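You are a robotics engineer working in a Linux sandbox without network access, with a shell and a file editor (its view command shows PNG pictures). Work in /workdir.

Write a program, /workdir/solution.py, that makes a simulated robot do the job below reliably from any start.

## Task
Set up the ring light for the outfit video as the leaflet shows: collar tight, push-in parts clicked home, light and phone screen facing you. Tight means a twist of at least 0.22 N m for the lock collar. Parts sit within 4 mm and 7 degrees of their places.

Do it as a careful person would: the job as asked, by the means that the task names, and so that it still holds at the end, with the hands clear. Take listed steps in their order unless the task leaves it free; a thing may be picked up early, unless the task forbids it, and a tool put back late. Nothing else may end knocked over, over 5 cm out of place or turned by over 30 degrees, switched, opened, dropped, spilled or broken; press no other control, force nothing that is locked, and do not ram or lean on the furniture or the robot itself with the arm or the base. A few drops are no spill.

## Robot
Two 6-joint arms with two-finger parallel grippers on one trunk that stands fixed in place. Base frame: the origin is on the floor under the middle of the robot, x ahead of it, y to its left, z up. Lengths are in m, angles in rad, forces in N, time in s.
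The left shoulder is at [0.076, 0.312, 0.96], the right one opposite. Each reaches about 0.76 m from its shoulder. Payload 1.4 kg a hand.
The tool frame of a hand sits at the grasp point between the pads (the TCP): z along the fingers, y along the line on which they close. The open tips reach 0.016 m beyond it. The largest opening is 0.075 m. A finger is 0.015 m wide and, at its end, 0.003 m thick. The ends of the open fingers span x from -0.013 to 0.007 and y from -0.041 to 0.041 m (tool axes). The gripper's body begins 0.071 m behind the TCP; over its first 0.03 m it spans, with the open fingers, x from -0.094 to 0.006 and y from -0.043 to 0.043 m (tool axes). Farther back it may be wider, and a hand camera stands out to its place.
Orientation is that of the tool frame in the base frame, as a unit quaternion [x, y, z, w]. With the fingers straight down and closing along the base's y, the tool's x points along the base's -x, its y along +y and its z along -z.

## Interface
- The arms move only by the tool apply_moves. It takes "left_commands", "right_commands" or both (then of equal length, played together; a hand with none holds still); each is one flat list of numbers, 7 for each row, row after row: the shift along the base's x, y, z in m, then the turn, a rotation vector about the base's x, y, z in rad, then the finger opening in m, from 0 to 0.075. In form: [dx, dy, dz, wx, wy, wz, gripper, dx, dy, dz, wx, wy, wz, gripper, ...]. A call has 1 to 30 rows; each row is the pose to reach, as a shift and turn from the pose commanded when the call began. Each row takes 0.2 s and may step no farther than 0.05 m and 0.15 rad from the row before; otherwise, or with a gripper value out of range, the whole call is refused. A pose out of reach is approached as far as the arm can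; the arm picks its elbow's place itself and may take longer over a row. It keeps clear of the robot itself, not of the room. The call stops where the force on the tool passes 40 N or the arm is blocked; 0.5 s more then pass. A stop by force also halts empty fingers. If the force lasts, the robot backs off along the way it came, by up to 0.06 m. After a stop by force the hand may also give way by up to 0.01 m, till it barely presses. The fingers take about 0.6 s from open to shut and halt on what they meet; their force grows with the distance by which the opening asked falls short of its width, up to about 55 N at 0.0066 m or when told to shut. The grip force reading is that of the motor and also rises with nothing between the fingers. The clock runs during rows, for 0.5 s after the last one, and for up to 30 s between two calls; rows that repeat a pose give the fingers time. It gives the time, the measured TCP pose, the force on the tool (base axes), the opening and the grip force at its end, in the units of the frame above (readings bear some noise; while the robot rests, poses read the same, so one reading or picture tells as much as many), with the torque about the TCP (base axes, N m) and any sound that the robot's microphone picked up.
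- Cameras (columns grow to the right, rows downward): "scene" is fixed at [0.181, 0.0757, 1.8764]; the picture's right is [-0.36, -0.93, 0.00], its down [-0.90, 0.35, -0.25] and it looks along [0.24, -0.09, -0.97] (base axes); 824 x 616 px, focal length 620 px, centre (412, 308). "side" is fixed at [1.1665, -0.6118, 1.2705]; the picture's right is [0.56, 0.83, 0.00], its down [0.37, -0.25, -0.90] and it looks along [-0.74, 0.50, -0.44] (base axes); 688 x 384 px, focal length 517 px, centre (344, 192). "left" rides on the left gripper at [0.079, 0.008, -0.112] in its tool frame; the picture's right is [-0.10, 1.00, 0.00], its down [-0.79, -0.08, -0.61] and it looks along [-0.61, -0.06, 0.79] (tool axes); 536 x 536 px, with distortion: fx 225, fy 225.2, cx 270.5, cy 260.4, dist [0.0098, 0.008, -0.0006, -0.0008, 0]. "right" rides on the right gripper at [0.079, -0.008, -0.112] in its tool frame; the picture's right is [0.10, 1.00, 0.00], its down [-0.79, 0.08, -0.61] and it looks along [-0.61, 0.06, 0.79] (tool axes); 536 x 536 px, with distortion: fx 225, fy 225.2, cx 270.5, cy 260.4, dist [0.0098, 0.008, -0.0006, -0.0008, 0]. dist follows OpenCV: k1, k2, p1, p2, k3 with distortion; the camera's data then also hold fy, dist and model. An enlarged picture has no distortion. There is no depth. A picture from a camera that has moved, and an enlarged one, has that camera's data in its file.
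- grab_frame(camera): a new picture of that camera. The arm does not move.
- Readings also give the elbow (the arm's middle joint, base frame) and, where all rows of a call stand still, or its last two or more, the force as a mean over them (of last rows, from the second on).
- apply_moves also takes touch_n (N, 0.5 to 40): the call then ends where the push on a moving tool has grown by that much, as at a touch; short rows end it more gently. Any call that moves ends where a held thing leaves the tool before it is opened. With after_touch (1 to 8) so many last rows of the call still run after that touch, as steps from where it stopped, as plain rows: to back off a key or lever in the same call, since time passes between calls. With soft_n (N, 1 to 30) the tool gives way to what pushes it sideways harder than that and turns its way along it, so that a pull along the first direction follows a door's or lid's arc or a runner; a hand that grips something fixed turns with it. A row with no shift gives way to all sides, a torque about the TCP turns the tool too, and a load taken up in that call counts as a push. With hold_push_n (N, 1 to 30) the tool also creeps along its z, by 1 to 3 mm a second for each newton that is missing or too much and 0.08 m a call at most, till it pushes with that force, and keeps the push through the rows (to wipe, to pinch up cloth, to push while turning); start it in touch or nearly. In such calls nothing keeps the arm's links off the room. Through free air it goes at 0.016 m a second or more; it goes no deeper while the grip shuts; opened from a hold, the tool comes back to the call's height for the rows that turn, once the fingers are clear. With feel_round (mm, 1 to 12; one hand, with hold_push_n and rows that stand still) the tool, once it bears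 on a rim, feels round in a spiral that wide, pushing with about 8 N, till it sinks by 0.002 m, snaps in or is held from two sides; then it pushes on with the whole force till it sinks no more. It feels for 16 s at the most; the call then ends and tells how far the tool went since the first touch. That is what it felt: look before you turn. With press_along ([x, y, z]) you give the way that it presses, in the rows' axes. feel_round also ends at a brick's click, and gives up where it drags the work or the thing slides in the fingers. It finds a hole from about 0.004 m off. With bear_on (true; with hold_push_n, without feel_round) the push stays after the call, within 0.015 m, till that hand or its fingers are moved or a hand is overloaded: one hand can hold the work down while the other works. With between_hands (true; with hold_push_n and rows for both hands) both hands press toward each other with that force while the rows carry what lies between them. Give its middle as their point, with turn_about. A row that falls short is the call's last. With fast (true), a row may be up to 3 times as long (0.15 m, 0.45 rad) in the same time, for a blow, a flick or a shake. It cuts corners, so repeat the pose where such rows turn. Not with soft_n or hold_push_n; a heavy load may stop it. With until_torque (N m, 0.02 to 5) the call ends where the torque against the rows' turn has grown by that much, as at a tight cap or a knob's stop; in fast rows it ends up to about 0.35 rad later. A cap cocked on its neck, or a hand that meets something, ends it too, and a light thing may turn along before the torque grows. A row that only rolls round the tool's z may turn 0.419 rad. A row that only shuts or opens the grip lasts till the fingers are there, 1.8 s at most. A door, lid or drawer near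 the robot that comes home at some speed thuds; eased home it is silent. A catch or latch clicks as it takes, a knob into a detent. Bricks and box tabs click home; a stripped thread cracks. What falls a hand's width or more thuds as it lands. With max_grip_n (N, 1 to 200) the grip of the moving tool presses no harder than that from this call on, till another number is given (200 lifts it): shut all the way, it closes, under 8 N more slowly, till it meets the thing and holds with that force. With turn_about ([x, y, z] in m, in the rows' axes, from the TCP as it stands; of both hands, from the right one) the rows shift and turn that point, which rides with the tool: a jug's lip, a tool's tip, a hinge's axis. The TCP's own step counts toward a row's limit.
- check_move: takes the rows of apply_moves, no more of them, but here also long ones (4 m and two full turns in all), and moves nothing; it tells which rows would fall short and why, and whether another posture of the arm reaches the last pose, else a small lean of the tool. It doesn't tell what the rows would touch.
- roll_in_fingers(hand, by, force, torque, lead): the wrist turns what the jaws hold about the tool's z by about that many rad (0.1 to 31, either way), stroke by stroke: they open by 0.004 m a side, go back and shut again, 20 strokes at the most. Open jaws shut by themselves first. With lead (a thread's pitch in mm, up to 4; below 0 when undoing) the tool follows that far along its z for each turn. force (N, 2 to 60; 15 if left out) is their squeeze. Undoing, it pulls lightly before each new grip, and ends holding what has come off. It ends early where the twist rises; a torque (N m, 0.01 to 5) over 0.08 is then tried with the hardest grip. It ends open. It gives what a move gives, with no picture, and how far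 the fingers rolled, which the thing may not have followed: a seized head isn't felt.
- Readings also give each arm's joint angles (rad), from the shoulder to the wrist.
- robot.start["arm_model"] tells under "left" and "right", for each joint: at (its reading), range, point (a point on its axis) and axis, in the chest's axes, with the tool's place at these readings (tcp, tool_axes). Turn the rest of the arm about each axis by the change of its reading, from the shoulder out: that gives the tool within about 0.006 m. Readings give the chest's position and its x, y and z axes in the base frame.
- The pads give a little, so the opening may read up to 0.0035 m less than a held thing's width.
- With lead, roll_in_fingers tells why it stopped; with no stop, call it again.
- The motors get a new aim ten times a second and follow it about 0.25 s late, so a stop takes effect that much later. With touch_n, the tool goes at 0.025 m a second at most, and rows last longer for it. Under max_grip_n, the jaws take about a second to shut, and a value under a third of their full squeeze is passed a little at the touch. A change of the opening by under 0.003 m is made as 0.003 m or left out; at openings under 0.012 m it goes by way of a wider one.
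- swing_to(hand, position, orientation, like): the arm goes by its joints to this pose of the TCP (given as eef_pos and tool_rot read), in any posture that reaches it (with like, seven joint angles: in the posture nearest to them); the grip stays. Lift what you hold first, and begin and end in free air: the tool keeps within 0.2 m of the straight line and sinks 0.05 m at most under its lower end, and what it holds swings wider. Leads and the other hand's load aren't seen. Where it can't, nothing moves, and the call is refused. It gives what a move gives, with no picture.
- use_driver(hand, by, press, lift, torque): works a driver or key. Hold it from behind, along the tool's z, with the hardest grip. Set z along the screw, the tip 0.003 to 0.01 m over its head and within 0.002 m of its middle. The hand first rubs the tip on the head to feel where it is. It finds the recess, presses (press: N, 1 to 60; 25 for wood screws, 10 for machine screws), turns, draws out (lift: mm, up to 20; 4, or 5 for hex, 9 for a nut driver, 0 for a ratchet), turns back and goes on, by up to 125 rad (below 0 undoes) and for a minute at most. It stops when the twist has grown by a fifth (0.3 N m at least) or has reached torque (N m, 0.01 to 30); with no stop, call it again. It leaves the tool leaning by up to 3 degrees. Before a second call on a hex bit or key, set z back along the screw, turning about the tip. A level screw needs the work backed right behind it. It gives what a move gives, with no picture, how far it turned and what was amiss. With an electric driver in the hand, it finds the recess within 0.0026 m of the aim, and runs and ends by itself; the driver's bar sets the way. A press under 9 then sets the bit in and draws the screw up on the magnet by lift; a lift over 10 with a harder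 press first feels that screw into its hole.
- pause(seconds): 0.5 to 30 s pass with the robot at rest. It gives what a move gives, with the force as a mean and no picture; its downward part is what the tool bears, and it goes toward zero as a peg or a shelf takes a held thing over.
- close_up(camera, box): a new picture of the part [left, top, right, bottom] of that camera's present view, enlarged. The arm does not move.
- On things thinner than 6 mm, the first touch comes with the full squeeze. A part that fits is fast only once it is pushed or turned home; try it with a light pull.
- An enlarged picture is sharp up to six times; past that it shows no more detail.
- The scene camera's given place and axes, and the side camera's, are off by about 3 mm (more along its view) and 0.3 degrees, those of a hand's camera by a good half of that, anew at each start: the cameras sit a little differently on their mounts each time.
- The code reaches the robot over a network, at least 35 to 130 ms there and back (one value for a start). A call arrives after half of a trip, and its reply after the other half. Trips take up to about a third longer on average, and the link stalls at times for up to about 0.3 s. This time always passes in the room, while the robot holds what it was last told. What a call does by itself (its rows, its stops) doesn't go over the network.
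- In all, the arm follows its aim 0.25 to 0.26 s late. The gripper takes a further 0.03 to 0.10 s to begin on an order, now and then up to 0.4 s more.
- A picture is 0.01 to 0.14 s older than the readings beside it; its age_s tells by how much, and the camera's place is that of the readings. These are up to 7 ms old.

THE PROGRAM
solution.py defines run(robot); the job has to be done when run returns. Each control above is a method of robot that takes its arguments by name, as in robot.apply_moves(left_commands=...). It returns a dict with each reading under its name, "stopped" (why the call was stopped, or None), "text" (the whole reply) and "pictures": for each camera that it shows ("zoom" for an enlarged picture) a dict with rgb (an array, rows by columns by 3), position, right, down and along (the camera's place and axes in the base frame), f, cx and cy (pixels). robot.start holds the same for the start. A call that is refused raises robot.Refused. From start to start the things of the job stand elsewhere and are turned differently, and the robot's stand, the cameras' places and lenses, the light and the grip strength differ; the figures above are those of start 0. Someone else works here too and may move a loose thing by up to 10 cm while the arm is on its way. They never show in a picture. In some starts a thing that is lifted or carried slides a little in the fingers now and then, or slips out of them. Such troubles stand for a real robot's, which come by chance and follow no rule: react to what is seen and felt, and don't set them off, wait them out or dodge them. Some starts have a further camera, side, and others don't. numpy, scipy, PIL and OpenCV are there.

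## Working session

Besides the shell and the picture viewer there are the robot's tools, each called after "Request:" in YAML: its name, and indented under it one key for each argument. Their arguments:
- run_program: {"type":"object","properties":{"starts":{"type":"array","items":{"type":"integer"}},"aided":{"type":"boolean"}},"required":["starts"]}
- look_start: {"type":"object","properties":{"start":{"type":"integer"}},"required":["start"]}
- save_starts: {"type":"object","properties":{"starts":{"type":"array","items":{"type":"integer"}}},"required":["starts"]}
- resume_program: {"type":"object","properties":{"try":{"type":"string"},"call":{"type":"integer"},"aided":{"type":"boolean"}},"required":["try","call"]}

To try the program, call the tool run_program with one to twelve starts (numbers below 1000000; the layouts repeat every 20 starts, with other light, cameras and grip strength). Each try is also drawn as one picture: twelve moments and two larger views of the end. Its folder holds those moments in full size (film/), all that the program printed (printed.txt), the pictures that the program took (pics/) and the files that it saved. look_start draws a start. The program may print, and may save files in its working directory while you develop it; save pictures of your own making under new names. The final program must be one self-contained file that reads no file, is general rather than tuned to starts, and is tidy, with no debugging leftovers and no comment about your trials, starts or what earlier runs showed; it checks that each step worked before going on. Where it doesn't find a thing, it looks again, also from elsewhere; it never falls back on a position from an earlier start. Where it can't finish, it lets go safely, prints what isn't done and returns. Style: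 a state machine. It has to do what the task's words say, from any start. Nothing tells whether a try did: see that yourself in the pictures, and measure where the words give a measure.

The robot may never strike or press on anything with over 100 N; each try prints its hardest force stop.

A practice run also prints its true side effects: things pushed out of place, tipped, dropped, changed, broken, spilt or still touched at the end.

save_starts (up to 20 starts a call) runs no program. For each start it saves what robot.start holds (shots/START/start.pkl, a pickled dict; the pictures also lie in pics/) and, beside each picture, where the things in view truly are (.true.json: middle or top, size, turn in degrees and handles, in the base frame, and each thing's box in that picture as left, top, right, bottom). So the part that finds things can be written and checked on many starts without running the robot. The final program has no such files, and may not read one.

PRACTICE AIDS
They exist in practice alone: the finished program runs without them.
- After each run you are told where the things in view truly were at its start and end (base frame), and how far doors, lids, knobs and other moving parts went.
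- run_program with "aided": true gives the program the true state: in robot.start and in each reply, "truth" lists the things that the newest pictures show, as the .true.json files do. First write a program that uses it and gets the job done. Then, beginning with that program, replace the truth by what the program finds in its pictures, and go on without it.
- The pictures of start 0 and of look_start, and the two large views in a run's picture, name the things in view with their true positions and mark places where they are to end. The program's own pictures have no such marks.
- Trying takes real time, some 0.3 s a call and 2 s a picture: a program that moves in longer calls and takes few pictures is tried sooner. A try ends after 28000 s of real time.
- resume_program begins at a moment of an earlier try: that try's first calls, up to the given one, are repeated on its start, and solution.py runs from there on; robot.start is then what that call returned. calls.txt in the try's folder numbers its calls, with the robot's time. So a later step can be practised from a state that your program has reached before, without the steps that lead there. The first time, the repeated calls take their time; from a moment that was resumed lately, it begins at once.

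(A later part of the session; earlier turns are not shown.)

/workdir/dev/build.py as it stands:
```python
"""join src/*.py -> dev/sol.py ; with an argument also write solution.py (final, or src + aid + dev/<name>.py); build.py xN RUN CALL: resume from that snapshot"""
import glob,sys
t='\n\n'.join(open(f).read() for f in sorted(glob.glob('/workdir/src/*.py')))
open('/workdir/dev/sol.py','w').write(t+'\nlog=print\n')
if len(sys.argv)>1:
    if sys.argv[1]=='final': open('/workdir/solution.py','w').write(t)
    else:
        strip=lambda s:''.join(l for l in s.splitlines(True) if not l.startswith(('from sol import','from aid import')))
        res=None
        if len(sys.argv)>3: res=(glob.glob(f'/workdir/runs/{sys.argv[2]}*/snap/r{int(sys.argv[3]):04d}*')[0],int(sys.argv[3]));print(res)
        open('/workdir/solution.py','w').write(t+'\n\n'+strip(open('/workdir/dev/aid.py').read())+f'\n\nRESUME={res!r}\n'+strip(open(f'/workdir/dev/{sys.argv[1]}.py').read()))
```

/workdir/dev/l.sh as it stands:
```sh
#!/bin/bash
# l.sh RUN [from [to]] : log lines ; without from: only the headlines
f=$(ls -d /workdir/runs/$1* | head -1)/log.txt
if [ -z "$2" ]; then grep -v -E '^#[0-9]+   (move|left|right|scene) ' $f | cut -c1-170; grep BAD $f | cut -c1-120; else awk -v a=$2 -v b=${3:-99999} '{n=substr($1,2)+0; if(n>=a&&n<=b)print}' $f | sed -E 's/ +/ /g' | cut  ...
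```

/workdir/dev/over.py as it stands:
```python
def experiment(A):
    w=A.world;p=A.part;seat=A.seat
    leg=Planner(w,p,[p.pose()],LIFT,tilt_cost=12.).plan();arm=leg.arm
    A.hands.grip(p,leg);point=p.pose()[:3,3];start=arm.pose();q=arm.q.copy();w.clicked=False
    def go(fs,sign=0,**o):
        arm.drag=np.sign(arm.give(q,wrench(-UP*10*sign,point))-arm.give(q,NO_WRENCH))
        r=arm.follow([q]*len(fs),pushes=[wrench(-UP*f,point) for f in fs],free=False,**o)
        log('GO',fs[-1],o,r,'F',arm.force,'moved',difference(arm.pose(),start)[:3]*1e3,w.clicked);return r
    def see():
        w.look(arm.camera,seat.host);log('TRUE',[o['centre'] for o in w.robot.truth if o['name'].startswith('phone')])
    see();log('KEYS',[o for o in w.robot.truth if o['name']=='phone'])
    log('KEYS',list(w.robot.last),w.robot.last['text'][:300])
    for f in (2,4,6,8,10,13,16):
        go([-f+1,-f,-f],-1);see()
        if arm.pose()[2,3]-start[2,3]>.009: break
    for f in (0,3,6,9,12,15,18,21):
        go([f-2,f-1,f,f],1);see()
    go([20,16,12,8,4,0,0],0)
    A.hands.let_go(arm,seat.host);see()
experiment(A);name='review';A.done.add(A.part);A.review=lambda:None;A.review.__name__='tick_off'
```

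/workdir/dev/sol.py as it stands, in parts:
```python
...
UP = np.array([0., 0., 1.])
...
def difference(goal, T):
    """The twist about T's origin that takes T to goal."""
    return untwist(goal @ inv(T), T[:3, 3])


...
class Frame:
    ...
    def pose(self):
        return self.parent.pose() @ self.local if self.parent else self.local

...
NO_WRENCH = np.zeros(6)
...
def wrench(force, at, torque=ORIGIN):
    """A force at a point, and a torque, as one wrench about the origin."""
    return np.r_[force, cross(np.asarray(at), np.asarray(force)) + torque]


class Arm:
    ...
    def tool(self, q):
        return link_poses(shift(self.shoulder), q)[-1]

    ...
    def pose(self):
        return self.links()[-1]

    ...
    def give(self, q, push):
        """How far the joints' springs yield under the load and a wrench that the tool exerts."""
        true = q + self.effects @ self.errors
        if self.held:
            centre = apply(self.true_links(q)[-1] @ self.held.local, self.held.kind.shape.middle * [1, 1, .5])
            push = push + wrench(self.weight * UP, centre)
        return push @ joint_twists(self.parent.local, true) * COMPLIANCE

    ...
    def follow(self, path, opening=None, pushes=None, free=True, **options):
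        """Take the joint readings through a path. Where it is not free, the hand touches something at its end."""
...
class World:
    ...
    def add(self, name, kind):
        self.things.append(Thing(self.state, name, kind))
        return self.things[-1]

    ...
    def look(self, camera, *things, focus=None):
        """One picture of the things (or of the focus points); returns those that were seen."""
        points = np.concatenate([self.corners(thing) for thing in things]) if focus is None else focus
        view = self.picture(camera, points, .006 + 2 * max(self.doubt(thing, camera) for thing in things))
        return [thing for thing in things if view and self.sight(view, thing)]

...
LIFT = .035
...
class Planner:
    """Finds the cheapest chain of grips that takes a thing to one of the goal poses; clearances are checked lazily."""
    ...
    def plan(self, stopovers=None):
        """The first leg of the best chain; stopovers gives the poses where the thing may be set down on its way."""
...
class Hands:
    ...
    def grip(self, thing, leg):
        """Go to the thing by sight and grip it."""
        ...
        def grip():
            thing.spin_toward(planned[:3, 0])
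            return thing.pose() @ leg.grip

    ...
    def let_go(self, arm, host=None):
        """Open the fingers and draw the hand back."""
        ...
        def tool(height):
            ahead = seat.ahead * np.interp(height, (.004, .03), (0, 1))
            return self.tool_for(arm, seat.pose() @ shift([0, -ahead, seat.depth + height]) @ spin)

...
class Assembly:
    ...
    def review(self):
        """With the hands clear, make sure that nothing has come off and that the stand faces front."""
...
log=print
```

```bash
cd /workdir; cat src/k_job.py src/j_screw.py; cat dev/x9.py dev/aid.py
```

```text
# ---------------------------------------------------------------------------------------------------------------------
# The job, as a state machine: each state does its piece of work and returns the next state

QUARTERS = np.arange(8) * PI / 4
MOST_SETBACKS = 8
MOST_STATES = 250
MOST_PRESSES = 2
PARTS = {'base': BASE, 'ring light': RING, 'phone': PHONE, 'cradle': CRADLE, 'crossbar': CROSSBAR, 'battery': BATTERY,
         'second battery': BATTERY, 'remote': REMOTE, 'collar': COLLAR, 'knob': KNOB, 'windshield': WINDSHIELD,
         'microphone': MICROPHONE}


class Assembly:
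    def __init__(self, robot):
        self.world = world = World(robot)
        self.hands = Hands(world)
        self.parts = parts = {name: world.add(name, kind) for name, kind in PARTS.items()}
        self.base = base = parts['base']
        self.seats = {
            parts['battery']: Seat(base, (*BAYS[0][:2], 17), .008),
            parts['second battery']: Seat(base, (*BAYS[1][:2], 17), .008),
            parts['remote']: Seat(base, (*DOCK[:2], 16), .0146, False),
            parts['knob']: Seat(base, (*PIN[:2], 16), .011),
            parts['crossbar']: Seat(base, (*POST[:2], 74.5), .0545, False),
            parts['collar']: Seat(base, (*POST[:2], 96), .033, False),
            parts['cradle']: Seat(parts['crossbar'], (-SOCKET, 0, 12), .014),
            parts['microphone']: Seat(parts['crossbar'], (SOCKET, 0, 12), .014),
            parts['windshield']: Seat(parts['microphone'], (0, 0, 46), .032),
            parts['ring light']: Seat(base, (*POST[:2], 111.5), .0175),
            parts['phone']: Seat(parts['cradle'], (0, 0, 17.6), .0228, ahead=.025)}
        self.done, self.doubts = set(), []
        self.stowed = self.calibrated = self.base_placed = self.clicked = False
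        self.leg, self.setbacks, self.presses = None, 0, 0

    @property
    def part(self):
        """The next part in the leaflet's order."""
        return next((part for part in self.seats if part not in self.done), None)

    @property
    def seat(self):
        return self.seats[self.part]

    def run(self):
        state, trouble = self.survey, 'it takes too many steps'
        for _ in range(MOST_STATES):
            try:
                state = state()
            except (Setback, self.world.robot.Refused) as setback:
                state, trouble = self.recover, setback
                self.setbacks += 1
                print(f'Setback: {trouble}.')
            if state is None or self.setbacks > MOST_SETBACKS:
                break
        if state:
            self.give_up(trouble)

    def survey(self):
        """With the arms out of the way, find all that isn't where it was last seen."""
        world = self.world
        if not self.stowed:
            self.stowed = True
            world.stow()
        for arm in world.arms:
            world.park(arm)
        if not world.board.known:
            find_room(world)
        for part in self.parts.values():
            if part.known and not part.parent and world.misses(part, 3):
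                part.known = False
        if not self.base.known:
            self.base_placed = False
        seek(world, world.scene, self.parts.values())
        if self.base.known and not self.calibrated:
            self.hands.calibrate(self.base)
            self.calibrated = True
        return self.choose if all(part.known for part in self.parts.values()) else self.search

    def search(self):
        """Look for what is missing with the hands' cameras, from one spot over the table after another."""
        world = self.world
        for spot in SEARCH_SPOTS:
            point = apply(world.board.pose(), np.array(spot))
            arm = world.visit(point, .3, lambda ways, _: 4 * ways[:, 2])
            if arm and not seek(world, arm.camera, self.parts.values()):
                return self.survey
        raise Setback('no camera finds the ' + ', '.join(name for name, part in self.parts.items() if not part.known))

    def choose(self):
        world = self.world
        if any(arm.held for arm in world.arms):
            return self.carry_on
        if something_moved(world, [part for part in self.parts.values() if not part.parent]):
            return self.survey
        if not self.base_placed:
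            return self.place_base
        if not self.part:
            return self.review
        return self.inspect if self.part.parent else self.fetch

    def place_base(self):
        """One step toward having the base face front within easy reach: clear its way, or slide it."""
        world, base = self.world, self.base
        course, in_the_way = slide_plan(world, base)
        if norm(course[0, :2] - course[-1, :2]) < .02 and abs(course[0, 2]) < .06 and not in_the_way:
            self.base_placed = True
        elif in_the_way:
            self.set_aside(in_the_way[0], swept_points(world, course))
        else:
            leg, count = slide_grip(world, base, course)
            slide(self.hands, base, leg, course[:count])
            for thing in world.things:
                if thing.known and not thing.parent and thing not in (base, world.leaflet):
                    thing.loosen([4, 4, 0], [0, 0, .4])
            world.park(leg.arm)
            look_at_board(world, world.scene)
            return self.survey
        return self.choose

    def set_aside(self, thing, keep_out):
        world = self.world
        thing.bother += 3
        examine(world, thing)
        lying = max(thing.kind.rests, key=lambda up: thing.pose()[2, :3] @ up)
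        places, costs = free_places(world, thing, [lying], np.arange(24) * PI / 12, 2, keep_out)
        leg = Planner(world, thing, places, LIFT, costs).plan(self.stopovers(thing))
        self.hands.take(thing, leg)
        self.hands.set_down(leg.arm, places[leg.goal] if leg.stopover is None else leg.stopover)

    def stopovers(self, thing):
        return lambda: free_places(self.world, thing, thing.kind.rests, QUARTERS, 3)

    def planner(self):
        return Planner(self.world, self.part, self.seat.pose() @ self.part.kind.symmetries, self.seat.depth + .03)

    def fetch(self):
        part = self.part
        if part.kind.loose:
            examine(self.world, part)
        self.leg = self.planner().plan(self.stopovers(part))
        self.hands.take(part, self.leg)
        return self.insert if self.leg.stopover is None else self.relay

    def relay(self):
        """Set the part down where a better grip can be had."""
        self.hands.set_down(self.leg.arm, self.leg.stopover)
        return self.choose

    def carry_on(self):
        """A part is still in hand after a setback: try its seat again, or else put it down."""
        thing = next(arm.held for arm in self.world.arms if arm.held)
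        if thing is self.part and self.base_placed and (self.setbacks % 2 or not thing.kind.loose):
            planner = self.planner()
            if planner.search(0, 100):
                self.leg = planner.plan()
                return self.insert
        self.hands.put_away(thing)
        return self.choose

    def insert(self):
        part, seat, arm = self.part, self.seat, self.leg.arm
        self.clicked, self.presses = self.hands.insert(arm, seat, part.kind.symmetries[self.leg.goal]), 0
        self.hands.let_go(arm, seat.host)
        return self.inspect

    def inspect(self):
        """See whether the part sits in its seat, and whether it is home."""
        world, part, seat = self.world, self.part, self.seat
        arm = self.leg.arm
        seen = not arm.parked() and part in world.look(arm.camera, seat.host, part) or self.hands.second_look(part, seat.host)
        aside, height, tilt = seat.offsets(part)
        log('SEATED', part.name, seen, self.clicked, (inv(seat.host.pose()) @ part.pose())[:3, 3] * 1e3, 'tilt %.1f' % np.degrees(tilt))
        if not seen or not self.clicked and (aside > .004 or height > seat.depth or tilt > .2):
            part.hang_on(None)
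            part.known = seen
            raise Setback(f'the {part.name} is not in its seat')
        if part.kind is COLLAR:
            return self.screw
        if not self.clicked and (seat.clicks or height > .0025):
            if self.presses < MOST_PRESSES:
                return self.press
            self.doubts.append(f'the {part.name} did not click')
        return self.tick_off

    def press(self):
        self.presses += 1
        self.clicked, self.leg = self.hands.press(self.part, self.seat)
        log('PRESSED', self.clicked)
        return self.inspect

    def screw(self):
        screw_down(self.world, self.part)
        return self.tick_off

    def tick_off(self):
        self.done.add(self.part)
        self.setbacks = 0
        return self.choose

    def recover(self):
        """Get both hands clear of the work, keeping hold of what they still have, and look again."""
        for arm in self.world.arms:
            self.hands.get_clear(arm)
        return self.survey

    def review(self):
        """With the hands clear, make sure that nothing has come off and that the stand faces front."""
        world = self.world
        for arm in world.arms:
            world.park(arm)
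        chart = Chart(world, world.scene)
        for part in self.seats:
            if world.misses(part, 1) and not self.hands.second_look(part, part.parent):
                if not find(world, world.scene, part, chart.spots(part)) or part.parent:
                    self.doubts.append(f'the {part.name} is not to be seen')
                    part.known = True
                else:
                    self.done.discard(part)
                    raise Setback(f'the {part.name} has come off')
        for arm in world.arms:
            world.park(arm)
        print('The stand is set up' + (', but ' + ' and '.join(self.doubts) if self.doubts else '') + '.')

    def give_up(self, trouble):
        """Put down what is held, draw the hands back and tell what is left."""
        for arm in self.world.arms:
            for step in (self.hands.get_clear, lambda arm: arm.held and self.hands.put_away(arm.held), self.world.park):
                with contextlib.suppress(Setback, self.world.robot.Refused):
                    step(arm)
        print(f'Stopped, as {trouble}. Not done:', ', '.join(part.name for part in self.seats if part not in self.done))


def run(robot):
    Assembly(robot).run()
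# ---------------------------------------------------------------------------------------------------------------------
# Screwing the collar down, stroke by stroke

STROKE_STEP = PI / 24
LONGEST_STROKE = 20
GENTLE_STROKE = 1.7
MOST_STROKES = 45
COLLAR_DOWN = .0863
COLLAR_WIDTH = .037
COLLAR_JAWS = .056
TIGHT_READING = .42


def collar_grips(yaws, tilt):
    """Tool poses about the collar's foot that keep the fingertips above the crossbar."""
    return shift((.0065 + .007 * abs(np.sin(tilt))) * UP) @ turn(2, yaws) @ turn(1, PI - tilt) @ shift(-FINGERTIP)


def plan_stroke(world, foot):
    """The arm, lean and yaws of a long and easy clockwise stroke round a point."""
    yaws, offers = np.arange(3 * PI / 2, -3 * PI / 2, -STROKE_STEP), []
    for arm, tilt in itertools.product(world.arms, np.radians([0, 10, 20, 30])):
        tools = shift(foot) @ collar_grips(yaws, tilt)
        strains = np.maximum(strain(arm.solve(tools)), strain(arm.solve(raised(tools, .02))))
        for count in range(4, LONGEST_STROKE + 1, 2):
            costs = np.lib.stride_tricks.sliding_window_view(strains, count + 1).max(1) + 40 / count + 4 * tilt
            offers += [(costs[k], arm, tilt, yaws[k:k + count + 1]) for k in np.argsort(costs)[:6] if np.isfinite(costs[k])]
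    clouds = {arm: world.obstacles(without=[thing for thing in world.things if thing.kind is COLLAR]) for arm in world.arms}
    for _, arm, tilt, yaws in sorted(offers, key=lambda offer: offer[0]):
        if all(world.arm_gap(arm, q, clouds[arm], .05) > .003 for q in arm.solve(shift(foot) @ collar_grips(yaws[::2], tilt))):
            return arm, tilt, yaws
    raise Setback('no hand can turn the collar')


def bears_twist(arm, foot):
    """Lean on the gripped collar with a set torque; whether the wrist's reading stays well above tight."""
    steady = 0
    for _ in range(14):
        arm.drag = np.array([0, 0, 0, 0, 0, 1.])
        if arm.follow([arm.q] * 3, pushes=[wrench(ORIGIN, foot, -UP * (TIGHT_READING + .18))] * 3, free=False):
            break
        reading = (arm.torque + cross(arm.pose()[:3, 3] - foot, arm.force))[2]
        log('TWIST', reading, arm.width)
        steady = steady + 1 if reading > TIGHT_READING and abs(arm.width - COLLAR_WIDTH) < .004 else 0
        if steady == 2:
            return True
    return False


def screw_down(world, collar):
    """Run the collar down its thread, the last turn slowly, until it is tight on the crossbar."""
    base = collar.parent

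    def foot():
        return apply(base.pose(), np.array(POST) * MM + collar.local[2, 3] * UP)

    def tool(yaw, height=0.):
        return shift(foot() + height * UP) @ collar_grips(yaw, tilt)

    arm, tilt, yaws = plan_stroke(world, foot())
    world.park(world.other(arm))
    world.travel(arm, arm.solve(tool(yaws[0], .04)), COLLAR_JAWS)
    stopped, heights = None, []
    for _ in range(MOST_STROKES):
        collar.loosen([.1, .1, .7], .2)
        base.loosen([.5, .5, .1], [.1, .1, .5])
        if collar not in world.look(arm.camera, base, collar):
            raise Setback('the collar is not on its thread')
        heights.append(collar.local[2, 3] - COLLAR_DOWN)
        log('COLLAR', heights[-1] * 1e3, stopped)
        gentle = bool(stopped) or heights[-1] < .0016
        arm.line(tool(yaws[0]), .008)
        arm.settle(tool(yaws[0]), .002, .0015, .03, tries=2)
        arm.work_fingers(0., max_grip_n=200. if gentle else 20.)
        stroke = np.linspace(yaws[0], max(yaws[-1], yaws[0] - GENTLE_STROKE), 30) if gentle else yaws
        stalled = len(heights) > 3 and heights[-4] - heights[-1] < .0005
        tight = False
        if abs(arm.width - COLLAR_WIDTH) < .004:
            pushes = [wrench(-3 * UP * (stalled and heights[-1] > .006), foot())] * len(stroke[1:])
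            stopped = arm.follow(arm.solve(tool(stroke[1:])), pushes=pushes, free=False, until_torque=.3 if gentle else .2)
            tight = gentle and (stopped or stalled) and heights[-1] < .0025 and bears_twist(arm, foot())
        arm.work_fingers(COLLAR_JAWS)
        if tight:
            arm.line(raised(arm.pose(), .05), .01)
            return
        turned = (yaws[0] - heading(arm.pose() @ turn(1, PI)) + 1) % (2 * PI) - 1
        arm.follow(arm.solve(tool(np.linspace(yaws[0] - turned, yaws[0], 2 + int(abs(turned) / STROKE_STEP)), .004)))
    raise Setback('the collar does not tighten')
def run(robot):
    if RESUME:
        A,name=unsnap(RESUME[0],Rec(robot,RESUME[1]));A.world.robot.moved=robot.start
        L=dict(A=A,name=name,w=A.world);exec(open('/workdir/dev/over.py').read(),globals(),L);name=L['name']
    else:
        A=Assembly(Rec(robot));name='survey'
    STOP=open('/workdir/dev/stop.txt').read().split()
    state=getattr(A,name);w=A.world;n=0;t0=time.time()
    while state and len(A.done)<int(STOP[0]):
        if state.__name__ not in('choose','tick_off'): snap((A,state.__name__),'r%04d_%s'%(w.robot.n,state.__name__));log('STATE',state.__name__,A.part.name if A.part else '','t',w.robot.moved.get('clock'),'wall %.0f'%(time.time()-t0))
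        try: state=state()
        except Exception as e:
            if not isinstance(e,Setback): log(traceback.format_exc());print(traceback.format_exc()[-600:]);return
            log('SETBACK',e,'in',[f.name for f in traceback.extract_tb(e.__traceback__)][1:]);print('SETBACK #%d'%w.robot.n,e);n+=1;A.setbacks+=1;state=A.recover
            if n>int(STOP[1]): return
    snap((A,'choose'),'r%04d_end'%w.robot.n);log('END wall %.0f'%(time.time()-t0))
from sol import *
import pickle,time,sys,os,traceback,io
np.set_printoptions(precision=2,suppress=True,linewidth=190)
TRUE={'base':'light stand base','battery':'battery pack','remote':'shutter remote','knob':'dimmer knob','collar':'lock collar','microphone':'microphone','windshield':'microphone windshield','cradle':'phone cradle','ring':'ring light','phone':'phone','crossbar':'crossbar','board':'beige felt board','light':'ring light'}
LIVE=[None]
def log(*a):
    s=' '.join(str(x) for x in a)
    if LIVE[0] is None: print(s)
    else:
        with open('log.txt','a') as f: f.write(f'#{LIVE[0].n} {s}\n')
class Rec:
    def __init__(s,robot,n=0):
        s.robot=robot;s.start=robot.start;s.Refused=getattr(robot,'Refused',Exception);s.n=n;s.last=robot.start;s.truth=robot.start.get('truth',[]);s.moved=robot.start;LIVE[0]=s
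    def __getattr__(s,name):
        if name.startswith('__') or name=='robot': raise AttributeError(name)
        f=getattr(s.robot,name)
        def call(**kw):
            r=f(**kw);s.n+=1;s.last=r
            if r.get('truth'): s.truth=r['truth']
            if name=='close_up' and ('heard' in r['text'] or r.get('heard')): log('SAYS in picture',r.get('heard'),r['text'][-200:])
            if name!='close_up' and name!='grab_frame':
                s.moved=r
                with open('raw.txt','a') as g: g.write(f'#{s.n} {name} '+' | '.join(l for l in r['text'].split('\n') if not l.startswith(('truth','chest')))+'\n')
                extra=[l for l in r['text'].split('\n') if l and not l.startswith(('left','right','clock','chest','truth','stops so far'))]
                if extra: log('SAYS',extra)
            return r
        return call
def _names():
    N={}
    for k,v in globals().items():
        if isinstance(v,(type,Kind,Hulls)) and getattr(v,'__module__',None)==World.__module__: N[id(v)]=k
        if isinstance(v,Kind): N[id(v.shape)]=k+'.shape'
    return N
def snap(obj,fn):
    N=_names()
    class P(pickle.Pickler):
        def persistent_id(s,o):
            if isinstance(o,Rec): return 'ROBOT'
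            if isinstance(o,np.ndarray) and o.dtype=='u1' and o.ndim==3: return 'np.zeros(%s,"u1")'%(o.shape,)
            return N.get(id(o))
    os.makedirs('snap',exist_ok=True)
    with open('snap/'+fn+'.pkl','wb') as f: P(f).dump(obj)
def unsnap(fn,robot=None):
    class U(pickle.Unpickler):
        def persistent_load(s,k): return robot if k=='ROBOT' else eval(k,globals())
    return U(open(fn,'rb')).load()
def overlay(view,*fits,size=None):
    im=np.ascontiguousarray((255*(view.rgb/255.)**.7).astype('u1'))
    for f in fits:
        if isinstance(f,Outline): uv,sure=f.pixels,None
        elif f is None: continue
        else: uv,sure=view.project(apply(f.T,f.outline.points))[0],f.sure
        for i,u in enumerate(uv[::2]):
            c=(255,255,0) if sure is None else (0,255,0) if sure[2*i]>.4 else (255,0,255)
            cv2.circle(im,tuple(((u-.5)*16).astype(int)),13,c,-1,cv2.LINE_AA,4)
    return im
def true_of(w,thing):
    c=[o for o in getattr(w.robot,'truth',[]) if o['name']==TRUE.get(thing.name.split()[-1])]
    return min(c,key=lambda o:norm(np.array(o['centre'])-thing.middle())) if c else None
_sight=World.sight;_fit=World.fit
def _f(self,view,thing):
    self.lastfit=_fit(self,view,thing);return self.lastfit
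def _s(self,view,thing,*a,**k):
    n=getattr(self.robot,'n',0);tag=f'{n:04d}_{thing.name.replace(" ","_")}'
    if LIVE[0]: snap((self,thing,view.camera,view.f,view.centre),'s'+tag)
    T0=thing.pose();C0=view.camera.pose();t=time.process_time();r=_sight(self,view,thing,*a,**k);f=self.__dict__.pop('lastfit')
    o=true_of(self,thing);d=untwist(f.T@inv(T0),f.about) if f else np.zeros(6)
    log(' ',view.camera.name,thing.name,('ok ' if r else 'BAD')+(' q%.2f s%.0f n%d'%(f.quality,f.surprise,f.outline.count) if f else ''),'moved',(d[:3]*1e3).round(1),'%.1fdeg'%np.degrees(norm(d[3:])),
          *(('err',((thing.middle()-o['centre'])*1e3).round(1)) if o else ()),'cpu%.1f'%(time.process_time()-t))
    if LIVE[0]:
        os.makedirs('fit',exist_ok=True);T=view.T;view.T=C0
        im=overlay(view,*([f] if r else [Outline(view,thing.shape,T0),f]));view.T=T
        cv2.putText(im,f'#{n} {view.camera.name} {thing.name} '+('%.2f'%f.quality if f else ''),(4,20),0,.7,(255,255,0),2);cv2.imwrite(f'fit/{tag}.jpg',im[:,:,::-1],[cv2.IMWRITE_JPEG_QUALITY,85])
    return r
World.sight=_s;World.fit=_f
_follow=Arm.follow
def _fo(self,path,opening=None,pushes=None,free=True,**o):
    before=(self.q.copy(),self.aim.copy(),self.drag.copy());r=_follow(self,path,opening,pushes,free,**o)
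    if LIVE[0]:
        with open('moves.pkl','ab') as f: pickle.dump((LIVE[0].n,self.side,free and not r,*before,np.array(path),self.q.copy(),self.drag.copy()),f)
    d=difference(self.true_links(path[-1])[-1],self.pose())
    log('  move',self.side,len(path),sys._getframe(1).f_code.co_name,sys._getframe(2).f_code.co_name,'at',(self.pose()[:3,3]*1e3).round(),'short',(d[:3]*1e3).round(1),'%.1fdeg'%np.degrees(norm(d[3:])),'F',self.force.round(),'w%.1f'%(self.width*1e3),*(('push',pushes[-1][:3].round()) if pushes is not None else ()),*((o,) if o else ()));return r
Arm.follow=_fo
_plan=Planner.plan
def _p(self,*a,**k):
    t=time.process_time()
    try: leg=_plan(self,*a,**k)
    except Setback: log('PLAN',self.thing.name,'none cpu%.1f'%(time.process_time()-t));raise
    T=self.thing.pose()@leg.grip;G=self.poses[self.chain[-1][2]]@self.grips[self.chain[-1][1]%len(self.grips)]
    log('PLAN',self.thing.name,leg.arm.side,'legs',len(self.chain),'price %.1f'%self.price(self.chain),'w',leg.width,'tilt %.0f -> %.0f'%tuple(np.degrees(np.arccos(np.clip([-T[2,2],-G[2,2]],-1,1)))),'cpu%.1f'%(time.process_time()-t));return leg
Planner.plan=_p
KINDS={'base':BASE,'battery':BATTERY,'remote':REMOTE,'knob':KNOB,'collar':COLLAR,'microphone':MICROPHONE,'windshield':WINDSHIELD,'cradle':CRADLE,'ring':RING,'phone':PHONE,'crossbar':CROSSBAR}
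def seed(robot):
    """world with things found from the truth's rough places"""
    w=World(Rec(robot));tr=list(robot.start['truth'])
    for a in w.arms: a.follow(a.paced(np.linspace(a.q,a.home,12),.036))
    w.robot.grab_frame(camera='scene');tr=w.robot.truth;T={}
    ph=[o for o in tr if o['name']=='phone'][0]
    w.board.put(shift([*ph['centre'][:2],.729])@turn(2,np.radians(ph['yaw']))@shift([.345,.02,0]),[2,2,.5],[.05,.05,.5])
    B=w.board.pose();w.fixtures.append(Hulls(apply(B,np.array([(x,y,z) for x in(-.22,.2) for y,z in((.215,0),(.32,.26),(.34,.26),(.34,0))]))).cloud)
    for o in tr:
        if o['name']=='floral shorts': w.fixtures.append(Hulls(np.array([[*c[:2],z] for c in o['corners']+o['own_corners'] for z in(.72,o['top_z'])])).cloud)
        n=[k for k,v in TRUE.items() if v==o['name'] and k!='board']
        if not n: continue
        n=n[0];k=KINDS[n];name='second battery' if n in T else n;t=T[name]=w.add(name,k);c=np.array(o['centre'])
        t.put(shift(c)@turn(2,np.radians(o['yaw']))@shift(-k.shape.middle),2,2 if o['tilt']<2 else 8)
        if o['tilt']>8:
            v=w.picture(w.scene,c+box(*[(-1,1)]*3)*k.shape.radius*1e3);t.put(recognise(w,v,k,c,.006,[(1,0,0)] if o['tilt']>60 and k.round else None)[0].T,3,6)
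    for t in T.values(): w.look(w.scene,t)
    return w,T
```

```bash
cd /workdir/dev; grep -E 'STATE|SETBACK|SEATED|PRESSED|PLAN|END|SAYS' ../runs/027_start21/log.txt | cut -c1-170 | tail -70; ./l.sh 027_start21 672 730 | grep -E 'move|SAYS' | cut -c1-200
```

```text
#251 PLAN remote right legs 1 price 0.9 w 0.032 tilt 10 -> 10 cpu0.0
#259 STATE insert remote t 421.2 wall 416
#277 STATE inspect remote t 449.7 wall 447
#278 SEATED remote True False [ 97.45 -37.05  15.92] tilt 0.7
#279 STATE fetch knob t 449.7 wall 448
#281 PLAN knob right legs 1 price 3.8 w 0.026000000000000002 tilt 0 -> 0 cpu2.8
#291 STATE insert knob t 467.7 wall 465
#304 SAYS ['heard: snap']
#307 STATE inspect knob t 489.9 wall 491
#308 SEATED knob True True [ 42.03 -36.15  15.23] tilt 0.5
#309 STATE fetch crossbar t 489.9 wall 493
#312 PLAN crossbar right legs 1 price 30.6 w 0.032 tilt 19 -> 10 cpu0.3
#325 STATE insert crossbar t 522.9 wall 519
#346 STATE inspect crossbar t 565.5 wall 566
#347 SEATED crossbar True False [-1.35 45.38 75.74] tilt 1.4
#349 STATE fetch collar t 565.5 wall 570
#351 PLAN collar right legs 1 price 3.1 w 0.038 tilt 15 -> 15 cpu1.4
#362 STATE insert collar t 587.5 wall 589
#375 STATE inspect collar t 608.5 wall 617
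#376 SEATED collar True False [ 0.63 44.14 95.76] tilt 0.3
#376 STATE screw collar t 608.5 wall 617
#477 SAYS ['stopped in row 26 (right hand): the torque grew by the amount asked; the commanded pose is now the measured one']
#483 STATE fetch cradle t 873.4 wall 944
#483 PLAN cradle left legs 1 price 1.4 w 0.0277 tilt 19 -> 20 cpu0.1
#494 STATE insert cradle t 892.0 wall 960
#508 SAYS ['heard: snap']
#511 STATE inspect cradle t 916.2 wall 994
#512 SEATED cradle True True [-135.19   -0.82   10.47] tilt 2.1
#514 STATE fetch microphone t 916.2 wall 997
#517 PLAN microphone right legs 1 price 7.0 w 0.022 tilt 10 -> 79 cpu0.5
#526 STATE insert microphone t 939.7 wall 1017
#546 STATE inspect microphone t 970.9 wall 1057
#547 SEATED microphone True False [137.08   2.48  13.67] tilt 1.0
#547 STATE press microphone t 970.9 wall 1058
#547 PLAN microphone right legs 1 price 0.5 w 0.022 tilt 0 -> 0 cpu0.0
#556 SAYS ['heard: snap']
#559 PRESSED True
#559 STATE inspect microphone t 991.3 wall 1082
#560 SEATED microphone True True [135.88  -0.02  10.85] tilt 0.0
#561 STATE fetch windshield t 991.3 wall 1084
#563 PLAN windshield right legs 1 price 2.5 w 0.036000000000000004 tilt 40 -> 50 cpu0.2
#573 STATE insert windshield t 1011.7 wall 1100
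#593 SAYS ['heard: snap']
#596 STATE inspect windshield t 1055.1 wall 1148
#597 SEATED windshield True True [ 0.3  -0.24 46.54] tilt 1.0
#598 STATE fetch ring light t 1055.1 wall 1150
#598 PLAN ring light left legs 1 price 2.5 w 0.029256937206060884 tilt 46 -> 45 cpu0.0
#609 STATE insert ring light t 1076.8 wall 1170
#629 SAYS ['heard: snap']
#632 STATE inspect ring light t 1117.2 wall 1218
#633 SEATED ring light True True [  3.68  46.31 109.75] tilt 1.3
#634 STATE fetch phone t 1117.2 wall 1221
#634 PLAN phone left legs 1 price 1.4 w 0.008 tilt 40 -> 39 cpu0.0
#643 STATE insert phone t 1130.1 wall 1233
#668 STATE inspect phone t 1170.9 wall 1291
#669 SEATED phone True False [ 0.78  1.51 21.02] tilt 1.2
#669 STATE press phone t 1170.9 wall 1292
#669 PLAN phone left legs 1 price 4.1 w 0.008 tilt 30 -> 30 cpu0.0
#680 SAYS ['stopped in row 4 (left hand): the arm was blocked; the commanded pose is now the measured one']
#682 PRESSED False
#682 STATE inspect phone t 1188.7 wall 1319
#683 SEATED phone True False [ 0.42  1.   18.54] tilt 1.4
#683 STATE press phone t 1188.7 wall 1320
#683 PLAN phone left legs 1 price 3.9 w 0.008 tilt 30 -> 30 cpu0.0
#697 SAYS ['stopped in row 4 (left hand): the arm was blocked; the commanded pose is now the measured one']
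#699 PRESSED False
#699 STATE inspect phone t 1209.4 wall 1347
#700 SEATED phone True False [ 0.72  1.25 16.28] tilt 2.2
#701 STATE review  t 1209.4 wall 1350
#714 END wall 1366
#672 move left 4 line grip at [463. 27. 977.] short [ 0.1 -1. 1.2] 0.7deg F [ 1. -0. 2.] w26.0
#673 left phone ok q0.70 s0 n442 moved [0.2 1.4 0.5] 0.8deg err [-5.4 -1.6 2.6] cpu0.2
#674 move left 5 line grip at [463. 15. 958.] short [ 0. -0. 1.5] 0.2deg F [ 3. -1. 2.] w26.0
#676 move left 4 ramp push at [462. 16. 953.] short [ 0.9 -1. -2.2] 0.3deg F [ 3. -2. 5.] w8.0 push [-0. -0. -7.]
#677 move left 4 ramp push at [462. 17. 949.] short [ 1.2 -1.4 1.9] 0.5deg F [-0. 0. 13.] w8.0 push [ -0. -0. -14.]
#678 move left 4 ramp push at [461. 18. 949.] short [ 2.1 -2.9 2.6] 0.7deg F [ 2. -2. 16.] w8.0 push [ -0. -0. -20.]
#679 move left 4 ramp push at [459. 19. 939.] short [ 4.7 -2.8 12.4] 1.9deg F [-3. 2. 23.] w8.0 push [ -0. -0. -26.] {'hold_push_n': np.float64(26.0), 'press_along': [0, 0, -1
#680 SAYS ['stopped in row 4 (left hand): the arm was blocked; the commanded pose is now the measured one']
#680 move left 4 ramp push at [463. 15. 952.] short [ 0.7 0.5 -1.4] 0.6deg F [ 0. -1. 3.] w8.0 push [ -0. -0. -32.] {'hold_push_n': 30.0, 'press_along': [0, 0, -1]}
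#682 move left 8 line let_go at [455. 46. 976.] short [ 4.7 -2.7 17. ] 2.9deg F [ 0. -1. -1.] w26.0
#683 left cradle ok q0.63 s1 n325 moved [-0.2 -1. 0. ] 0.6deg err [-7.5 -1.5 -0.2] cpu0.2
#683 left phone ok q0.68 s1 n430 moved [0.5 4.2 2.4] 1.8deg err [-5.6 -0.7 0.3] cpu0.4
#684 move left 3 travel grip at [ 461. 45. 1001.] short [ 1. -2. 3.8] 0.7deg F [-2. 1. -1.] w26.0
#685 left phone ok q0.70 s1 n436 moved [0.6 3.1 1.6] 1.2deg err [-5.4 -0.4 0.4] cpu0.2
#686 move left 4 line grip at [464. 27. 974.] short [-0.5 0.2 1.7] 0.2deg F [ 0. -0. 0.] w26.0
#687 left phone ok q0.71 s0 n418 moved [0.1 1.3 1. ] 0.6deg err [-5.5 -0.2 0.5] cpu0.2
#688 move left 5 line grip at [463. 13. 959.] short [ 0.1 1.6 -1.6] 0.6deg F [ 1. -1. 1.] w26.0
#689 move left 2 settle grip at [463. 16. 955.] short [ 0.2 -0.6 2.3] 0.4deg F [ 3. -0. 2.] w26.0
#690 move left 2 settle grip at [464. 14. 960.] short [-1.1 1.2 -3.4] 0.6deg F [ 2. -1. -0.] w26.0
#691 move left 2 settle grip at [463. 16. 954.] short [ 0.1 -1.7 2.7] 0.6deg F [-1. 1. -0.] w26.0
#693 move left 4 ramp push at [462. 17. 954.] short [-0.2 -0.3 1.8] 0.2deg F [ 1. -2. 5.] w8.0 push [-0. -0. -7.]
#694 move left 4 ramp push at [461. 18. 953.] short [ 1.2 -0.8 3. ] 0.5deg F [ 3. -1. 8.] w8.0 push [ -0. -0. -14.]
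#695 move left 4 ramp push at [461. 19. 951.] short [ 1.5 -1.5 4.8] 0.7deg F [ 2. -1. 16.] w8.0 push [ -0. -0. -20.]
#696 move left 4 ramp push at [459. 20. 947.] short [ 2.7 -3.5 8.5] 1.0deg F [-0. -0. 23.] w8.0 push [ -0. -0. -26.] {'hold_push_n': np.float64(26.0), 'press_along': [0, 0, -1
#697 SAYS ['stopped in row 4 (left hand): the arm was blocked; the commanded pose is now the measured one']
#697 move left 4 ramp push at [462. 17. 954.] short [-0.1 -0.4 1.8] 0.5deg F [ 1. -1. 5.] w8.0 push [ -0. -0. -32.] {'hold_push_n': 30.0, 'press_along': [0, 0, -1]}
#699 move left 8 line let_go at [456. 46. 984.] short [ 3.8 -2.8 16.4] 2.7deg F [-7. 4. -3.] w26.0
#700 left cradle ok q0.62 s1 n309 moved [-0.9 -0.5 -0.8] 0.7deg err [-7.6 -1.5 -0.2] cpu0.2
#700 left phone ok q0.68 s1 n445 moved [0.6 3.6 4.6] 1.0deg err [-5.7 -1.6 -2. ] cpu0.4
#702 move left 26 travel park at [ 235. 451. 1116.] short [ 0.7 1.7 -3.5] 0.8deg F [0. 0. 0.] w26.0
#704 scene battery ok q0.76 s0 n603 moved [ 0.3 -0.4 0. ] 0.8deg err [-6.4 -1.8 0.4] cpu0.1
#705 scene second battery ok q0.79 s0 n626 moved [-0.1 -0.1 0.5] 0.5deg err [-6.9 -1.9 0.3] cpu0.1
#706 scene remote ok q0.54 s0 n230 moved [-0.1 -0.5 -0. ] 0.5deg err [-7.5 -2.2 0.5] cpu0.2
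#707 scene knob ok q0.72 s0 n174 moved [ 0. -0.1 -0.1] 0.3deg err [-7.2 -1.7 -1. ] cpu0.0
#710 scene cradle ok q0.60 s1 n298 moved [ 0.5 -0.9 -0.4] 0.8deg err [-7.2 -2.6 -0.5] cpu0.2
#712 scene windshield ok q0.73 s0 n165 moved [-0.5 0.6 0. ] 0.4deg err [-6.7 -1.7 -1.5] cpu0.0
#713 scene ring light ok q0.69 s0 n494 moved [ 0.3 0.9 -0.3] 0.1deg err [-5.2 -2.6 -1.8] cpu0.1
#714 scene phone ok q0.57 s7 n493 moved [-6.9 -1.7 -1.3] 5.3deg err [-6.1 -4.2 -3.5] cpu0.4
```

```bash
cd /workdir; cat src/f_plan.py; sed -n 1,80p src/a_math.py
```

```text
# ---------------------------------------------------------------------------------------------------------------------
# Choosing grips

STAND_OFF = .055
LIFT = .035
RELAY_COST = 6.
GRAZE = -.003


def backed(tool, distance):
    return tool @ shift(-distance * UP)


def jaw_room(width):
    return min(width + .018, OPEN)


def resting(world, shape, T):
    """The poses T, raised or lowered onto the floor, or for the crossbar onto its two low rests."""
    points = apply(T, shape.cloud)
    local = apply(inv(world.board.pose()), points)[..., None, :2] / MM
    on_rest = (abs(local - np.array(RESTS)[:, :2]) < REST_SIZE[:2]).all(-1).any(-1) & (shape is CROSSBAR.shape)
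    return raised(T, (world.floor(points, 0) + REST_SIZE[2] * MM * on_rest - points[..., 2]).max(-1))


def free_places(world, thing, ups, yaws, count, keep_out=np.zeros((0, 3))):
    """For each way of lying, a few roomy poses on the board within easy reach, with their costs."""
    board, half, cell = world.board.pose(), BOARD.shape.high[:2], .004
    points = apply(inv(board), np.r_[world.obstacles(without=[thing]), keep_out])
    lowest, overhang = (.007, .045) if thing.kind is CROSSBAR else (.003, -.012)
    points = points[(points[:, 2] > lowest) & (points[:, 2] < .15) & (abs(points[:, :2]) < half + .08).all(1), :2]

    def cells(xy):
        return tuple(np.moveaxis(((xy + half + .08) / cell).astype(int), -1, 0))

    free = np.ones(np.add(cells(half + .08), 1), 'u1')
    free[cells(points)] = 0
    room = cv2.distanceTransform(free, cv2.DIST_L2, 5) * cell
    spots = np.stack(np.meshgrid(np.arange(-.42, .421, .01), np.arange(-.14, .141, .01), 0), -1).reshape(-1, 3)
    placed = apply(board, spots)
    reach = np.min([norm(placed[:, :2] - arm.shoulder[:2]) for arm in world.arms], 0)
    remoteness = 15 * (abs(reach - .4) - .03).clip(0) + norm(placed - thing.middle())
    poses, costs = [], []
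    for up, yaw in itertools.product(ups, yaws):
        T = turn(2, yaw) @ upright(up) @ shift(-thing.shape.middle)
        outline = np.unique((apply(T, thing.shape.cloud)[:, :2] / .008).round(), axis=0) * .008
        inside = np.flatnonzero((np.maximum(-spots[:, :2] - outline.min(0), spots[:, :2] + outline.max(0)) < half + overhang).all(1))
        gaps = room[cells(spots[inside, None, :2] + outline)].min(1)
        prices = np.where(gaps > .011, remoteness[inside] + .05 / gaps.clip(.001, .05) - 1, np.inf)
        for _ in range(count):
            if np.isfinite(prices).any():
                spot = spots[inside[prices.argmin()]]
                poses.append(resting(world, thing.shape, board @ shift(spot) @ T))
                costs.append(prices.min())
                prices[norm(spots[inside] - spot) < .07] = np.inf
    return np.reshape(poses, (-1, 4, 4)), np.array(costs)


@dataclass
class Leg:
    """One pick and place: the arm, its tool's pose in the thing's frame, and where the thing goes."""
    arm: Arm
    grip: np.ndarray
    width: float
    goal: int
    stopover: np.ndarray = None


class Planner:
    """Finds the cheapest chain of grips that takes a thing to one of the goal poses; clearances are checked lazily."""

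    def __init__(self, world, thing, goals, rise, goal_costs=0., tilt_cost=1.5):
        self.world, self.thing, self.arms, self.tilt_cost = world, thing, world.arms, tilt_cost
        self.grips, self.widths, self.grip_costs = thing.kind.grips
        holder = thing.parent if isinstance(thing.parent, Arm) else None
        if holder:
            self.arms, self.grips, self.widths, self.grip_costs = [holder], inv(thing.local)[None], np.r_[holder.width], np.zeros(1)
        self.clouds = {arm: world.obstacles(without=[thing]) for arm in self.arms}
        self.goals = len(goals)
        if not len(goals):
            raise Setback(f'there is no room for the {thing.name}')
        nearer = min(self.arms, key=lambda arm: norm(arm.shoulder - thing.middle()))
        if not holder:
            thing.spin_toward(UP if abs(thing.pose()[2, 2]) < .97 else thing.middle() - nearer.shoulder)
        self.poses, self.rises = [thing.pose(), *goals], [LIFT] + [rise] * len(goals)
        self.costs = np.array([self.reach(T, height) for T, height in zip(self.poses, self.rises)])
        self.costs[1:] += np.reshape(goal_costs, (-1, 1))
        self.checked = set()
        if holder:
            self.costs[0], self.checked = 0, {(0, 0)}

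    def reach(self, T, rise):
        """Cost of each arm's grips on the thing at T, by reach and height over the floor."""
        tools = T @ self.grips
        costs = np.full((len(self.arms), len(tools)), np.inf, 'f4')
        useful = np.flatnonzero(tools[:, 2, 2] < .25)
        lowest = (tools[useful, 2, :3] @ hand_hulls(self.widths.min()).corners.T).min(1) + tools[useful, 2, 3]
        useful = useful[lowest > self.world.floor(T[:3, 3]) + GRAZE - BOARD_HEIGHT * (T is self.poses[0])]
        for row, arm in zip(costs, self.arms):
            cost = strain(arm.solve(tools[useful]))
            k = useful[np.isfinite(cost)]
            nearby = np.maximum(strain(arm.solve(backed(tools[k], STAND_OFF))), strain(arm.solve(raised(tools[k], rise))))
            row[k] = cost[np.isfinite(cost)] + .3 * nearby + self.grip_costs[k] / 2 + self.tilt_cost * (1 + tools[k, 2, 2])
        return costs.ravel()

    def check(self, place, choice):
        """Add the cost of poor clearance to a grip at a place."""
        if (place, choice) in self.checked:
            return
        self.checked.add((place, choice))
        arm, k = self.arms[choice // len(self.grips)], choice % len(self.grips)
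        tool, rise = self.poses[place] @ self.grips[k], self.rises[place]
        gap = self.world.floor_gap([(hand_hulls(self.widths[k]), tool)])
        for T in (tool, backed(tool, STAND_OFF / 2), backed(tool, STAND_OFF), raised(tool, rise / 2), raised(tool, rise)):
            if gap < GRAZE:
                break
            pieces = arm.body(arm.true_links(arm.solve(T)), jaw_room(self.widths[k]))
            gap = min(gap, self.world.floor_gap(pieces) + .005, *(hulls.gap(at, self.clouds[arm], .012) for hulls, at in pieces))
        self.costs[place, choice] += np.interp(gap, (GRAZE, .001, .002, .004, .007, .012), (30, 9, 4, 1.5, .5, 0), left=np.inf)

    def add_stopovers(self, poses, costs):
        self.poses += list(poses)
        self.rises += [LIFT] * len(poses)
        self.costs = np.concatenate([self.costs] + [[self.reach(T, LIFT) + cost / 2] for T, cost in zip(poses, costs)])

    def cheapest(self, relays):
        """The cheapest chain by present costs, as (from, grip, to) legs."""
        goals, stops = self.costs[1:1 + self.goals], self.costs[1 + self.goals:]
        onward, offers = [goals.min(0)], [None]
        for _ in range(relays):
            offers.append((stops + onward[-1]).min(1, keepdims=True) + RELAY_COST)
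            onward.append(np.minimum(onward[0], (stops + offers[-1]).min(0)))
        chain, place = [], 0
        for depth in range(relays, -1, -1):
            choice = (self.costs[place] + onward[depth]).argmin()
            if not np.isfinite(self.costs[place, choice] + onward[depth][choice]):
                return []
            if onward[depth][choice] == onward[0][choice]:
                return chain + [(place, choice, 1 + goals[:, choice].argmin())]
            chain.append((place, choice, 1 + self.goals + (stops[:, choice] + offers[depth][:, 0]).argmin()))
            place = chain[-1][2]

    def price(self, chain):
        return sum(self.costs[a, k] + self.costs[b, k] + RELAY_COST for a, k, b in chain) - RELAY_COST if chain else np.inf

    def search(self, relays, rounds):
        best = []
        for n in range(rounds):
            chain = self.cheapest(relays)
            if self.price(best) <= self.price(chain) + .1 + .004 * n:
                break
            for a, choice, b in chain:
                self.check(a, choice)
                self.check(b, choice)
            best = min(best, chain, key=self.price)
        return best

    def plan(self, stopovers=None):
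        """The first leg of the best chain; stopovers gives the poses where the thing may be set down on its way."""
        chain = self.search(0, 1500)
        if stopovers and self.price(chain) > RELAY_COST + 6:
            poses, costs = stopovers()
            if len(poses):
                for choice in np.flatnonzero(np.isfinite(self.costs[0])):
                    self.check(0, choice)
                self.add_stopovers(poses, costs)
                chain = min(chain, self.search(2, 400), key=self.price)
        self.chain = chain
        if not chain:
            raise Setback(f'no grip reaches the {self.thing.name}')
        _, choice, place = chain[0]
        arm, k = self.arms[choice // len(self.grips)], choice % len(self.grips)
        return Leg(arm, self.grips[k], self.widths[k], place - 1, self.poses[place] if len(chain) > 1 else None)
"""Assemble the ring light stand as its leaflet shows.

Every part has a small solid model. Its edges are fitted to the camera pictures, and one Kalman filter turns the fits
into the places of the parts and the errors of the arms and cameras. A planner picks grips (setting a part down and
taking it anew where one grip will not do), the soft joints are driven with their friction and stiffness allowed for,
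and a state machine goes through the leaflet, checking each step before the next.
"""
import contextlib
import itertools
from dataclasses import dataclass
from functools import cached_property

import cv2
import numpy as np
from scipy.spatial import ConvexHull
from scipy.spatial.transform import Rotation

cv2.setNumThreads(1)

PI = np.pi
MM = 1e-3
UP = np.array([0., 0., 1.])
ORIGIN = np.zeros(3)


class Setback(Exception):
    """A step did not work out; the state machine looks again and retries."""


# ---------------------------------------------------------------------------------------------------------------------
# Poses (4 x 4 matrices, or stacks of them) and twists (shift, then rotation vector)

def norm(v):
    return np.linalg.norm(v, axis=-1)


def unit(v):
    return v / (norm(v)[..., None] + 1e-12)


def cross(a, b):
    return np.stack([a[..., i] * b[..., j] - a[..., j] * b[..., i] for i, j in ((1, 2), (2, 0), (0, 1))], -1)


def skew(v):
    return np.array([[0, -v[2], v[1]], [v[2], 0, -v[0]], [-v[1], v[0], 0]])


def shift(v):
    T = np.zeros(np.shape(v)[:-1] + (4, 4)) + np.eye(4)
    T[..., :3, 3] = v
    return T


def turn(axis, angle):
    T = np.zeros(np.shape(angle) + (4, 4)) + np.eye(4)
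    i, j = (axis + 1) % 3, (axis + 2) % 3
    T[..., i, i] = T[..., j, j] = np.cos(angle)
    T[..., j, i] = np.sin(angle)
    T[..., i, j] = -T[..., j, i]
    return T


def inv(T):
    back = np.zeros_like(T) + np.eye(4)
    back[..., :3, :3] = np.swapaxes(T[..., :3, :3], -1, -2)
    back[..., :3, 3] = -np.einsum('...ij,...j->...i', back[..., :3, :3], T[..., :3, 3])
    return back


def apply(T, points):
    return points @ np.swapaxes(T[..., :3, :3], -1, -2) + (T[:3, 3] if T.ndim == 2 else T[..., None, :3, 3])


def twist(x, about=ORIGIN):
    T = np.eye(4)
    T[:3, :3] = cv2.Rodrigues(np.array(x[3:], float))[0]
    T[:3, 3] = about + x[:3] - T[:3, :3] @ about
    return T
```

```bash
cd /workdir/dev; cat > over.py <<'E'
def experiment(A):
    w=A.world
    for p in (A.part,A.parts['remote']):
        seat=A.seats[p]
        leg=Planner(w,p,[p.pose()],LIFT,tilt_cost=12.).plan();arm=leg.arm
        A.hands.grip(p,leg);point=p.pose()[:3,3];start=arm.pose();q=arm.q.copy();w.clicked=False
        lead=difference(arm.tool(q+arm.give(q,wrench(-10*UP,point))),arm.tool(q));log('LEAD per 10 N',lead*1e3,'q',q, 'squeeze',p.kind.squeeze,w.robot.last.get(arm.side+'_grasp_force'))
        def go(fs,sign=0,**o):
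            arm.drag=np.sign(arm.give(q,wrench(-UP*10*sign,point))-arm.give(q,NO_WRENCH))
            r=arm.follow([q]*len(fs),pushes=[wrench(-UP*f,point) for f in fs],free=False,**o)
            log('GO',fs,o,r,'F',arm.force,'moved',difference(arm.pose(),start)[:3]*1e3,w.clicked,w.robot.last['text'][-200:]);return r
        def see():
            w.look(arm.camera,seat.host);log('TRUE',[(o['name'],o['centre'],o['top_z'],o['tilt']) for o in w.robot.truth if o['name'].startswith(('phone','shutter','light stand','cross'))])
        see()
        for f in (24,28,32,36,40,44):
            if go([5,10,15,20],1): break
            r=go([f-8,f,f,f-8,16,12,8,4,1],1);see()
            if r or w.clicked: break
        go([1,0,0],0)
        A.hands.let_go(arm,seat.host);see()
experiment(A);name='review';A.done.add(A.part);A.review=lambda:None;A.review.__name__='tick_off'
E
python build.py x9 027_start21 699
```

```text
('/workdir/runs/027_start21/snap/r0699_inspect.pkl', 699)
```

Request:
resume_program:
  try: "027_start21"
  call: 699
  aided: true

```text
start 21: the program crashed; ended at 1216 s after 7 calls; force stops 0; side effects: rl phone is still touched; picture: runs/031_start21/film.png
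truly, at the start (base frame, m): light stand base middle [0.469, -0.177, 0.793], turned 172.0 degrees; shutter remote middle [0.732, -0.355, 0.727], turned 121.0 degrees; crossbar middle [0.317, 0.194, 0.737], turned 91.0 degrees; phone middle [0.479, 0.232, 0.8], turned -89.0 degrees; battery pack middle [0.351, -0.491, 0.742], turned -118.0 degrees; battery pack middle [0.361, -0.422, 0.742], turned -5.0 degrees; dimmer knob middle [0.515, -0.319, 0.738], turned -176.0 degrees; lock collar middle [0.554, -0.497, 0.737], turned -78.0 degrees; ring light middle [0.6, 0.189, 0.82], turned -89.0 degrees; phone cradle middle [0.481, 0.102, 0.768], turned -89.0 degrees; microphone middle [0.501, -0.54, 0.74], turned 142.0 degrees; microphone windshield middle [0.373, -0.34, 0.747], turned 131.0 degrees; beige felt board middle [0.503, -0.113, 0.731], turned -89.0 degrees
truly, at the end (base frame, m): light stand base middle [0.427, -0.12, 0.793], turned -89.0 degrees; shutter remote middle [0.392, -0.218, 0.771], turned -89.0 degrees; crossbar middle [0.473, -0.12, 0.817], turned -88.0 degrees; phone middle [0.467, 0.014, 0.905], turned -87.0 degrees; battery pack middle [0.391, -0.097, 0.759], turned 92.0 degrees; battery pack middle [0.389, -0.029, 0.759], turned 91.0 degrees; dimmer knob middle [0.392, -0.163, 0.755], turned 174.0 degrees; lock collar middle [0.472, -0.119, 0.824], turned -66.0 degrees; ring light middle [0.472, -0.119, 0.932], turned -89.0 degrees; phone cradle middle [0.468, 0.015, 0.855], turned -88.0 degrees; microphone middle [0.477, -0.255, 0.855], turned 148.0 degrees; microphone windshield middle [0.477, -0.255, 0.885], turned -94.0 degrees; beige felt board middle [0.501, -0.109, 0.731], turned -89.0 degrees; leaflet middle [0.81, -0.016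, 0.853], turned -87.0 degrees
Traceback (most recent call last):
  File "solution.py", line 2661, in run
    L=dict(A=A,name=name,w=A.world);exec(open('/workdir/dev/over.py').read(),globals(),L);name=L['name']
                                    ~~~~^^^^^^^^^^^^^^^^^^^^^^^^^^^^^^^^^^^^^^^^^^^^^^^^^
  File "<string>", line 21, in <module>
  File "<string>", line 14, in experiment
  File "<string>", line 13, in see
KeyError: 'top_z'
```

```bash
cd /workdir/dev; sed -i "s/(o\['name'\],o\['centre'\],o\['top_z'\],o\['tilt'\])/(o['name'],o['centre'],o.get('tilt'))/" over.py; grep LEAD ../runs/031_start21/log.txt
```

```text
#705 LEAD per 10 N [-12.35  13.55 -39.16  93.88  95.17   9.09] q [-0.55  0.68  1.    1.08  0.42  0.89] squeeze 200.0 51.5
```

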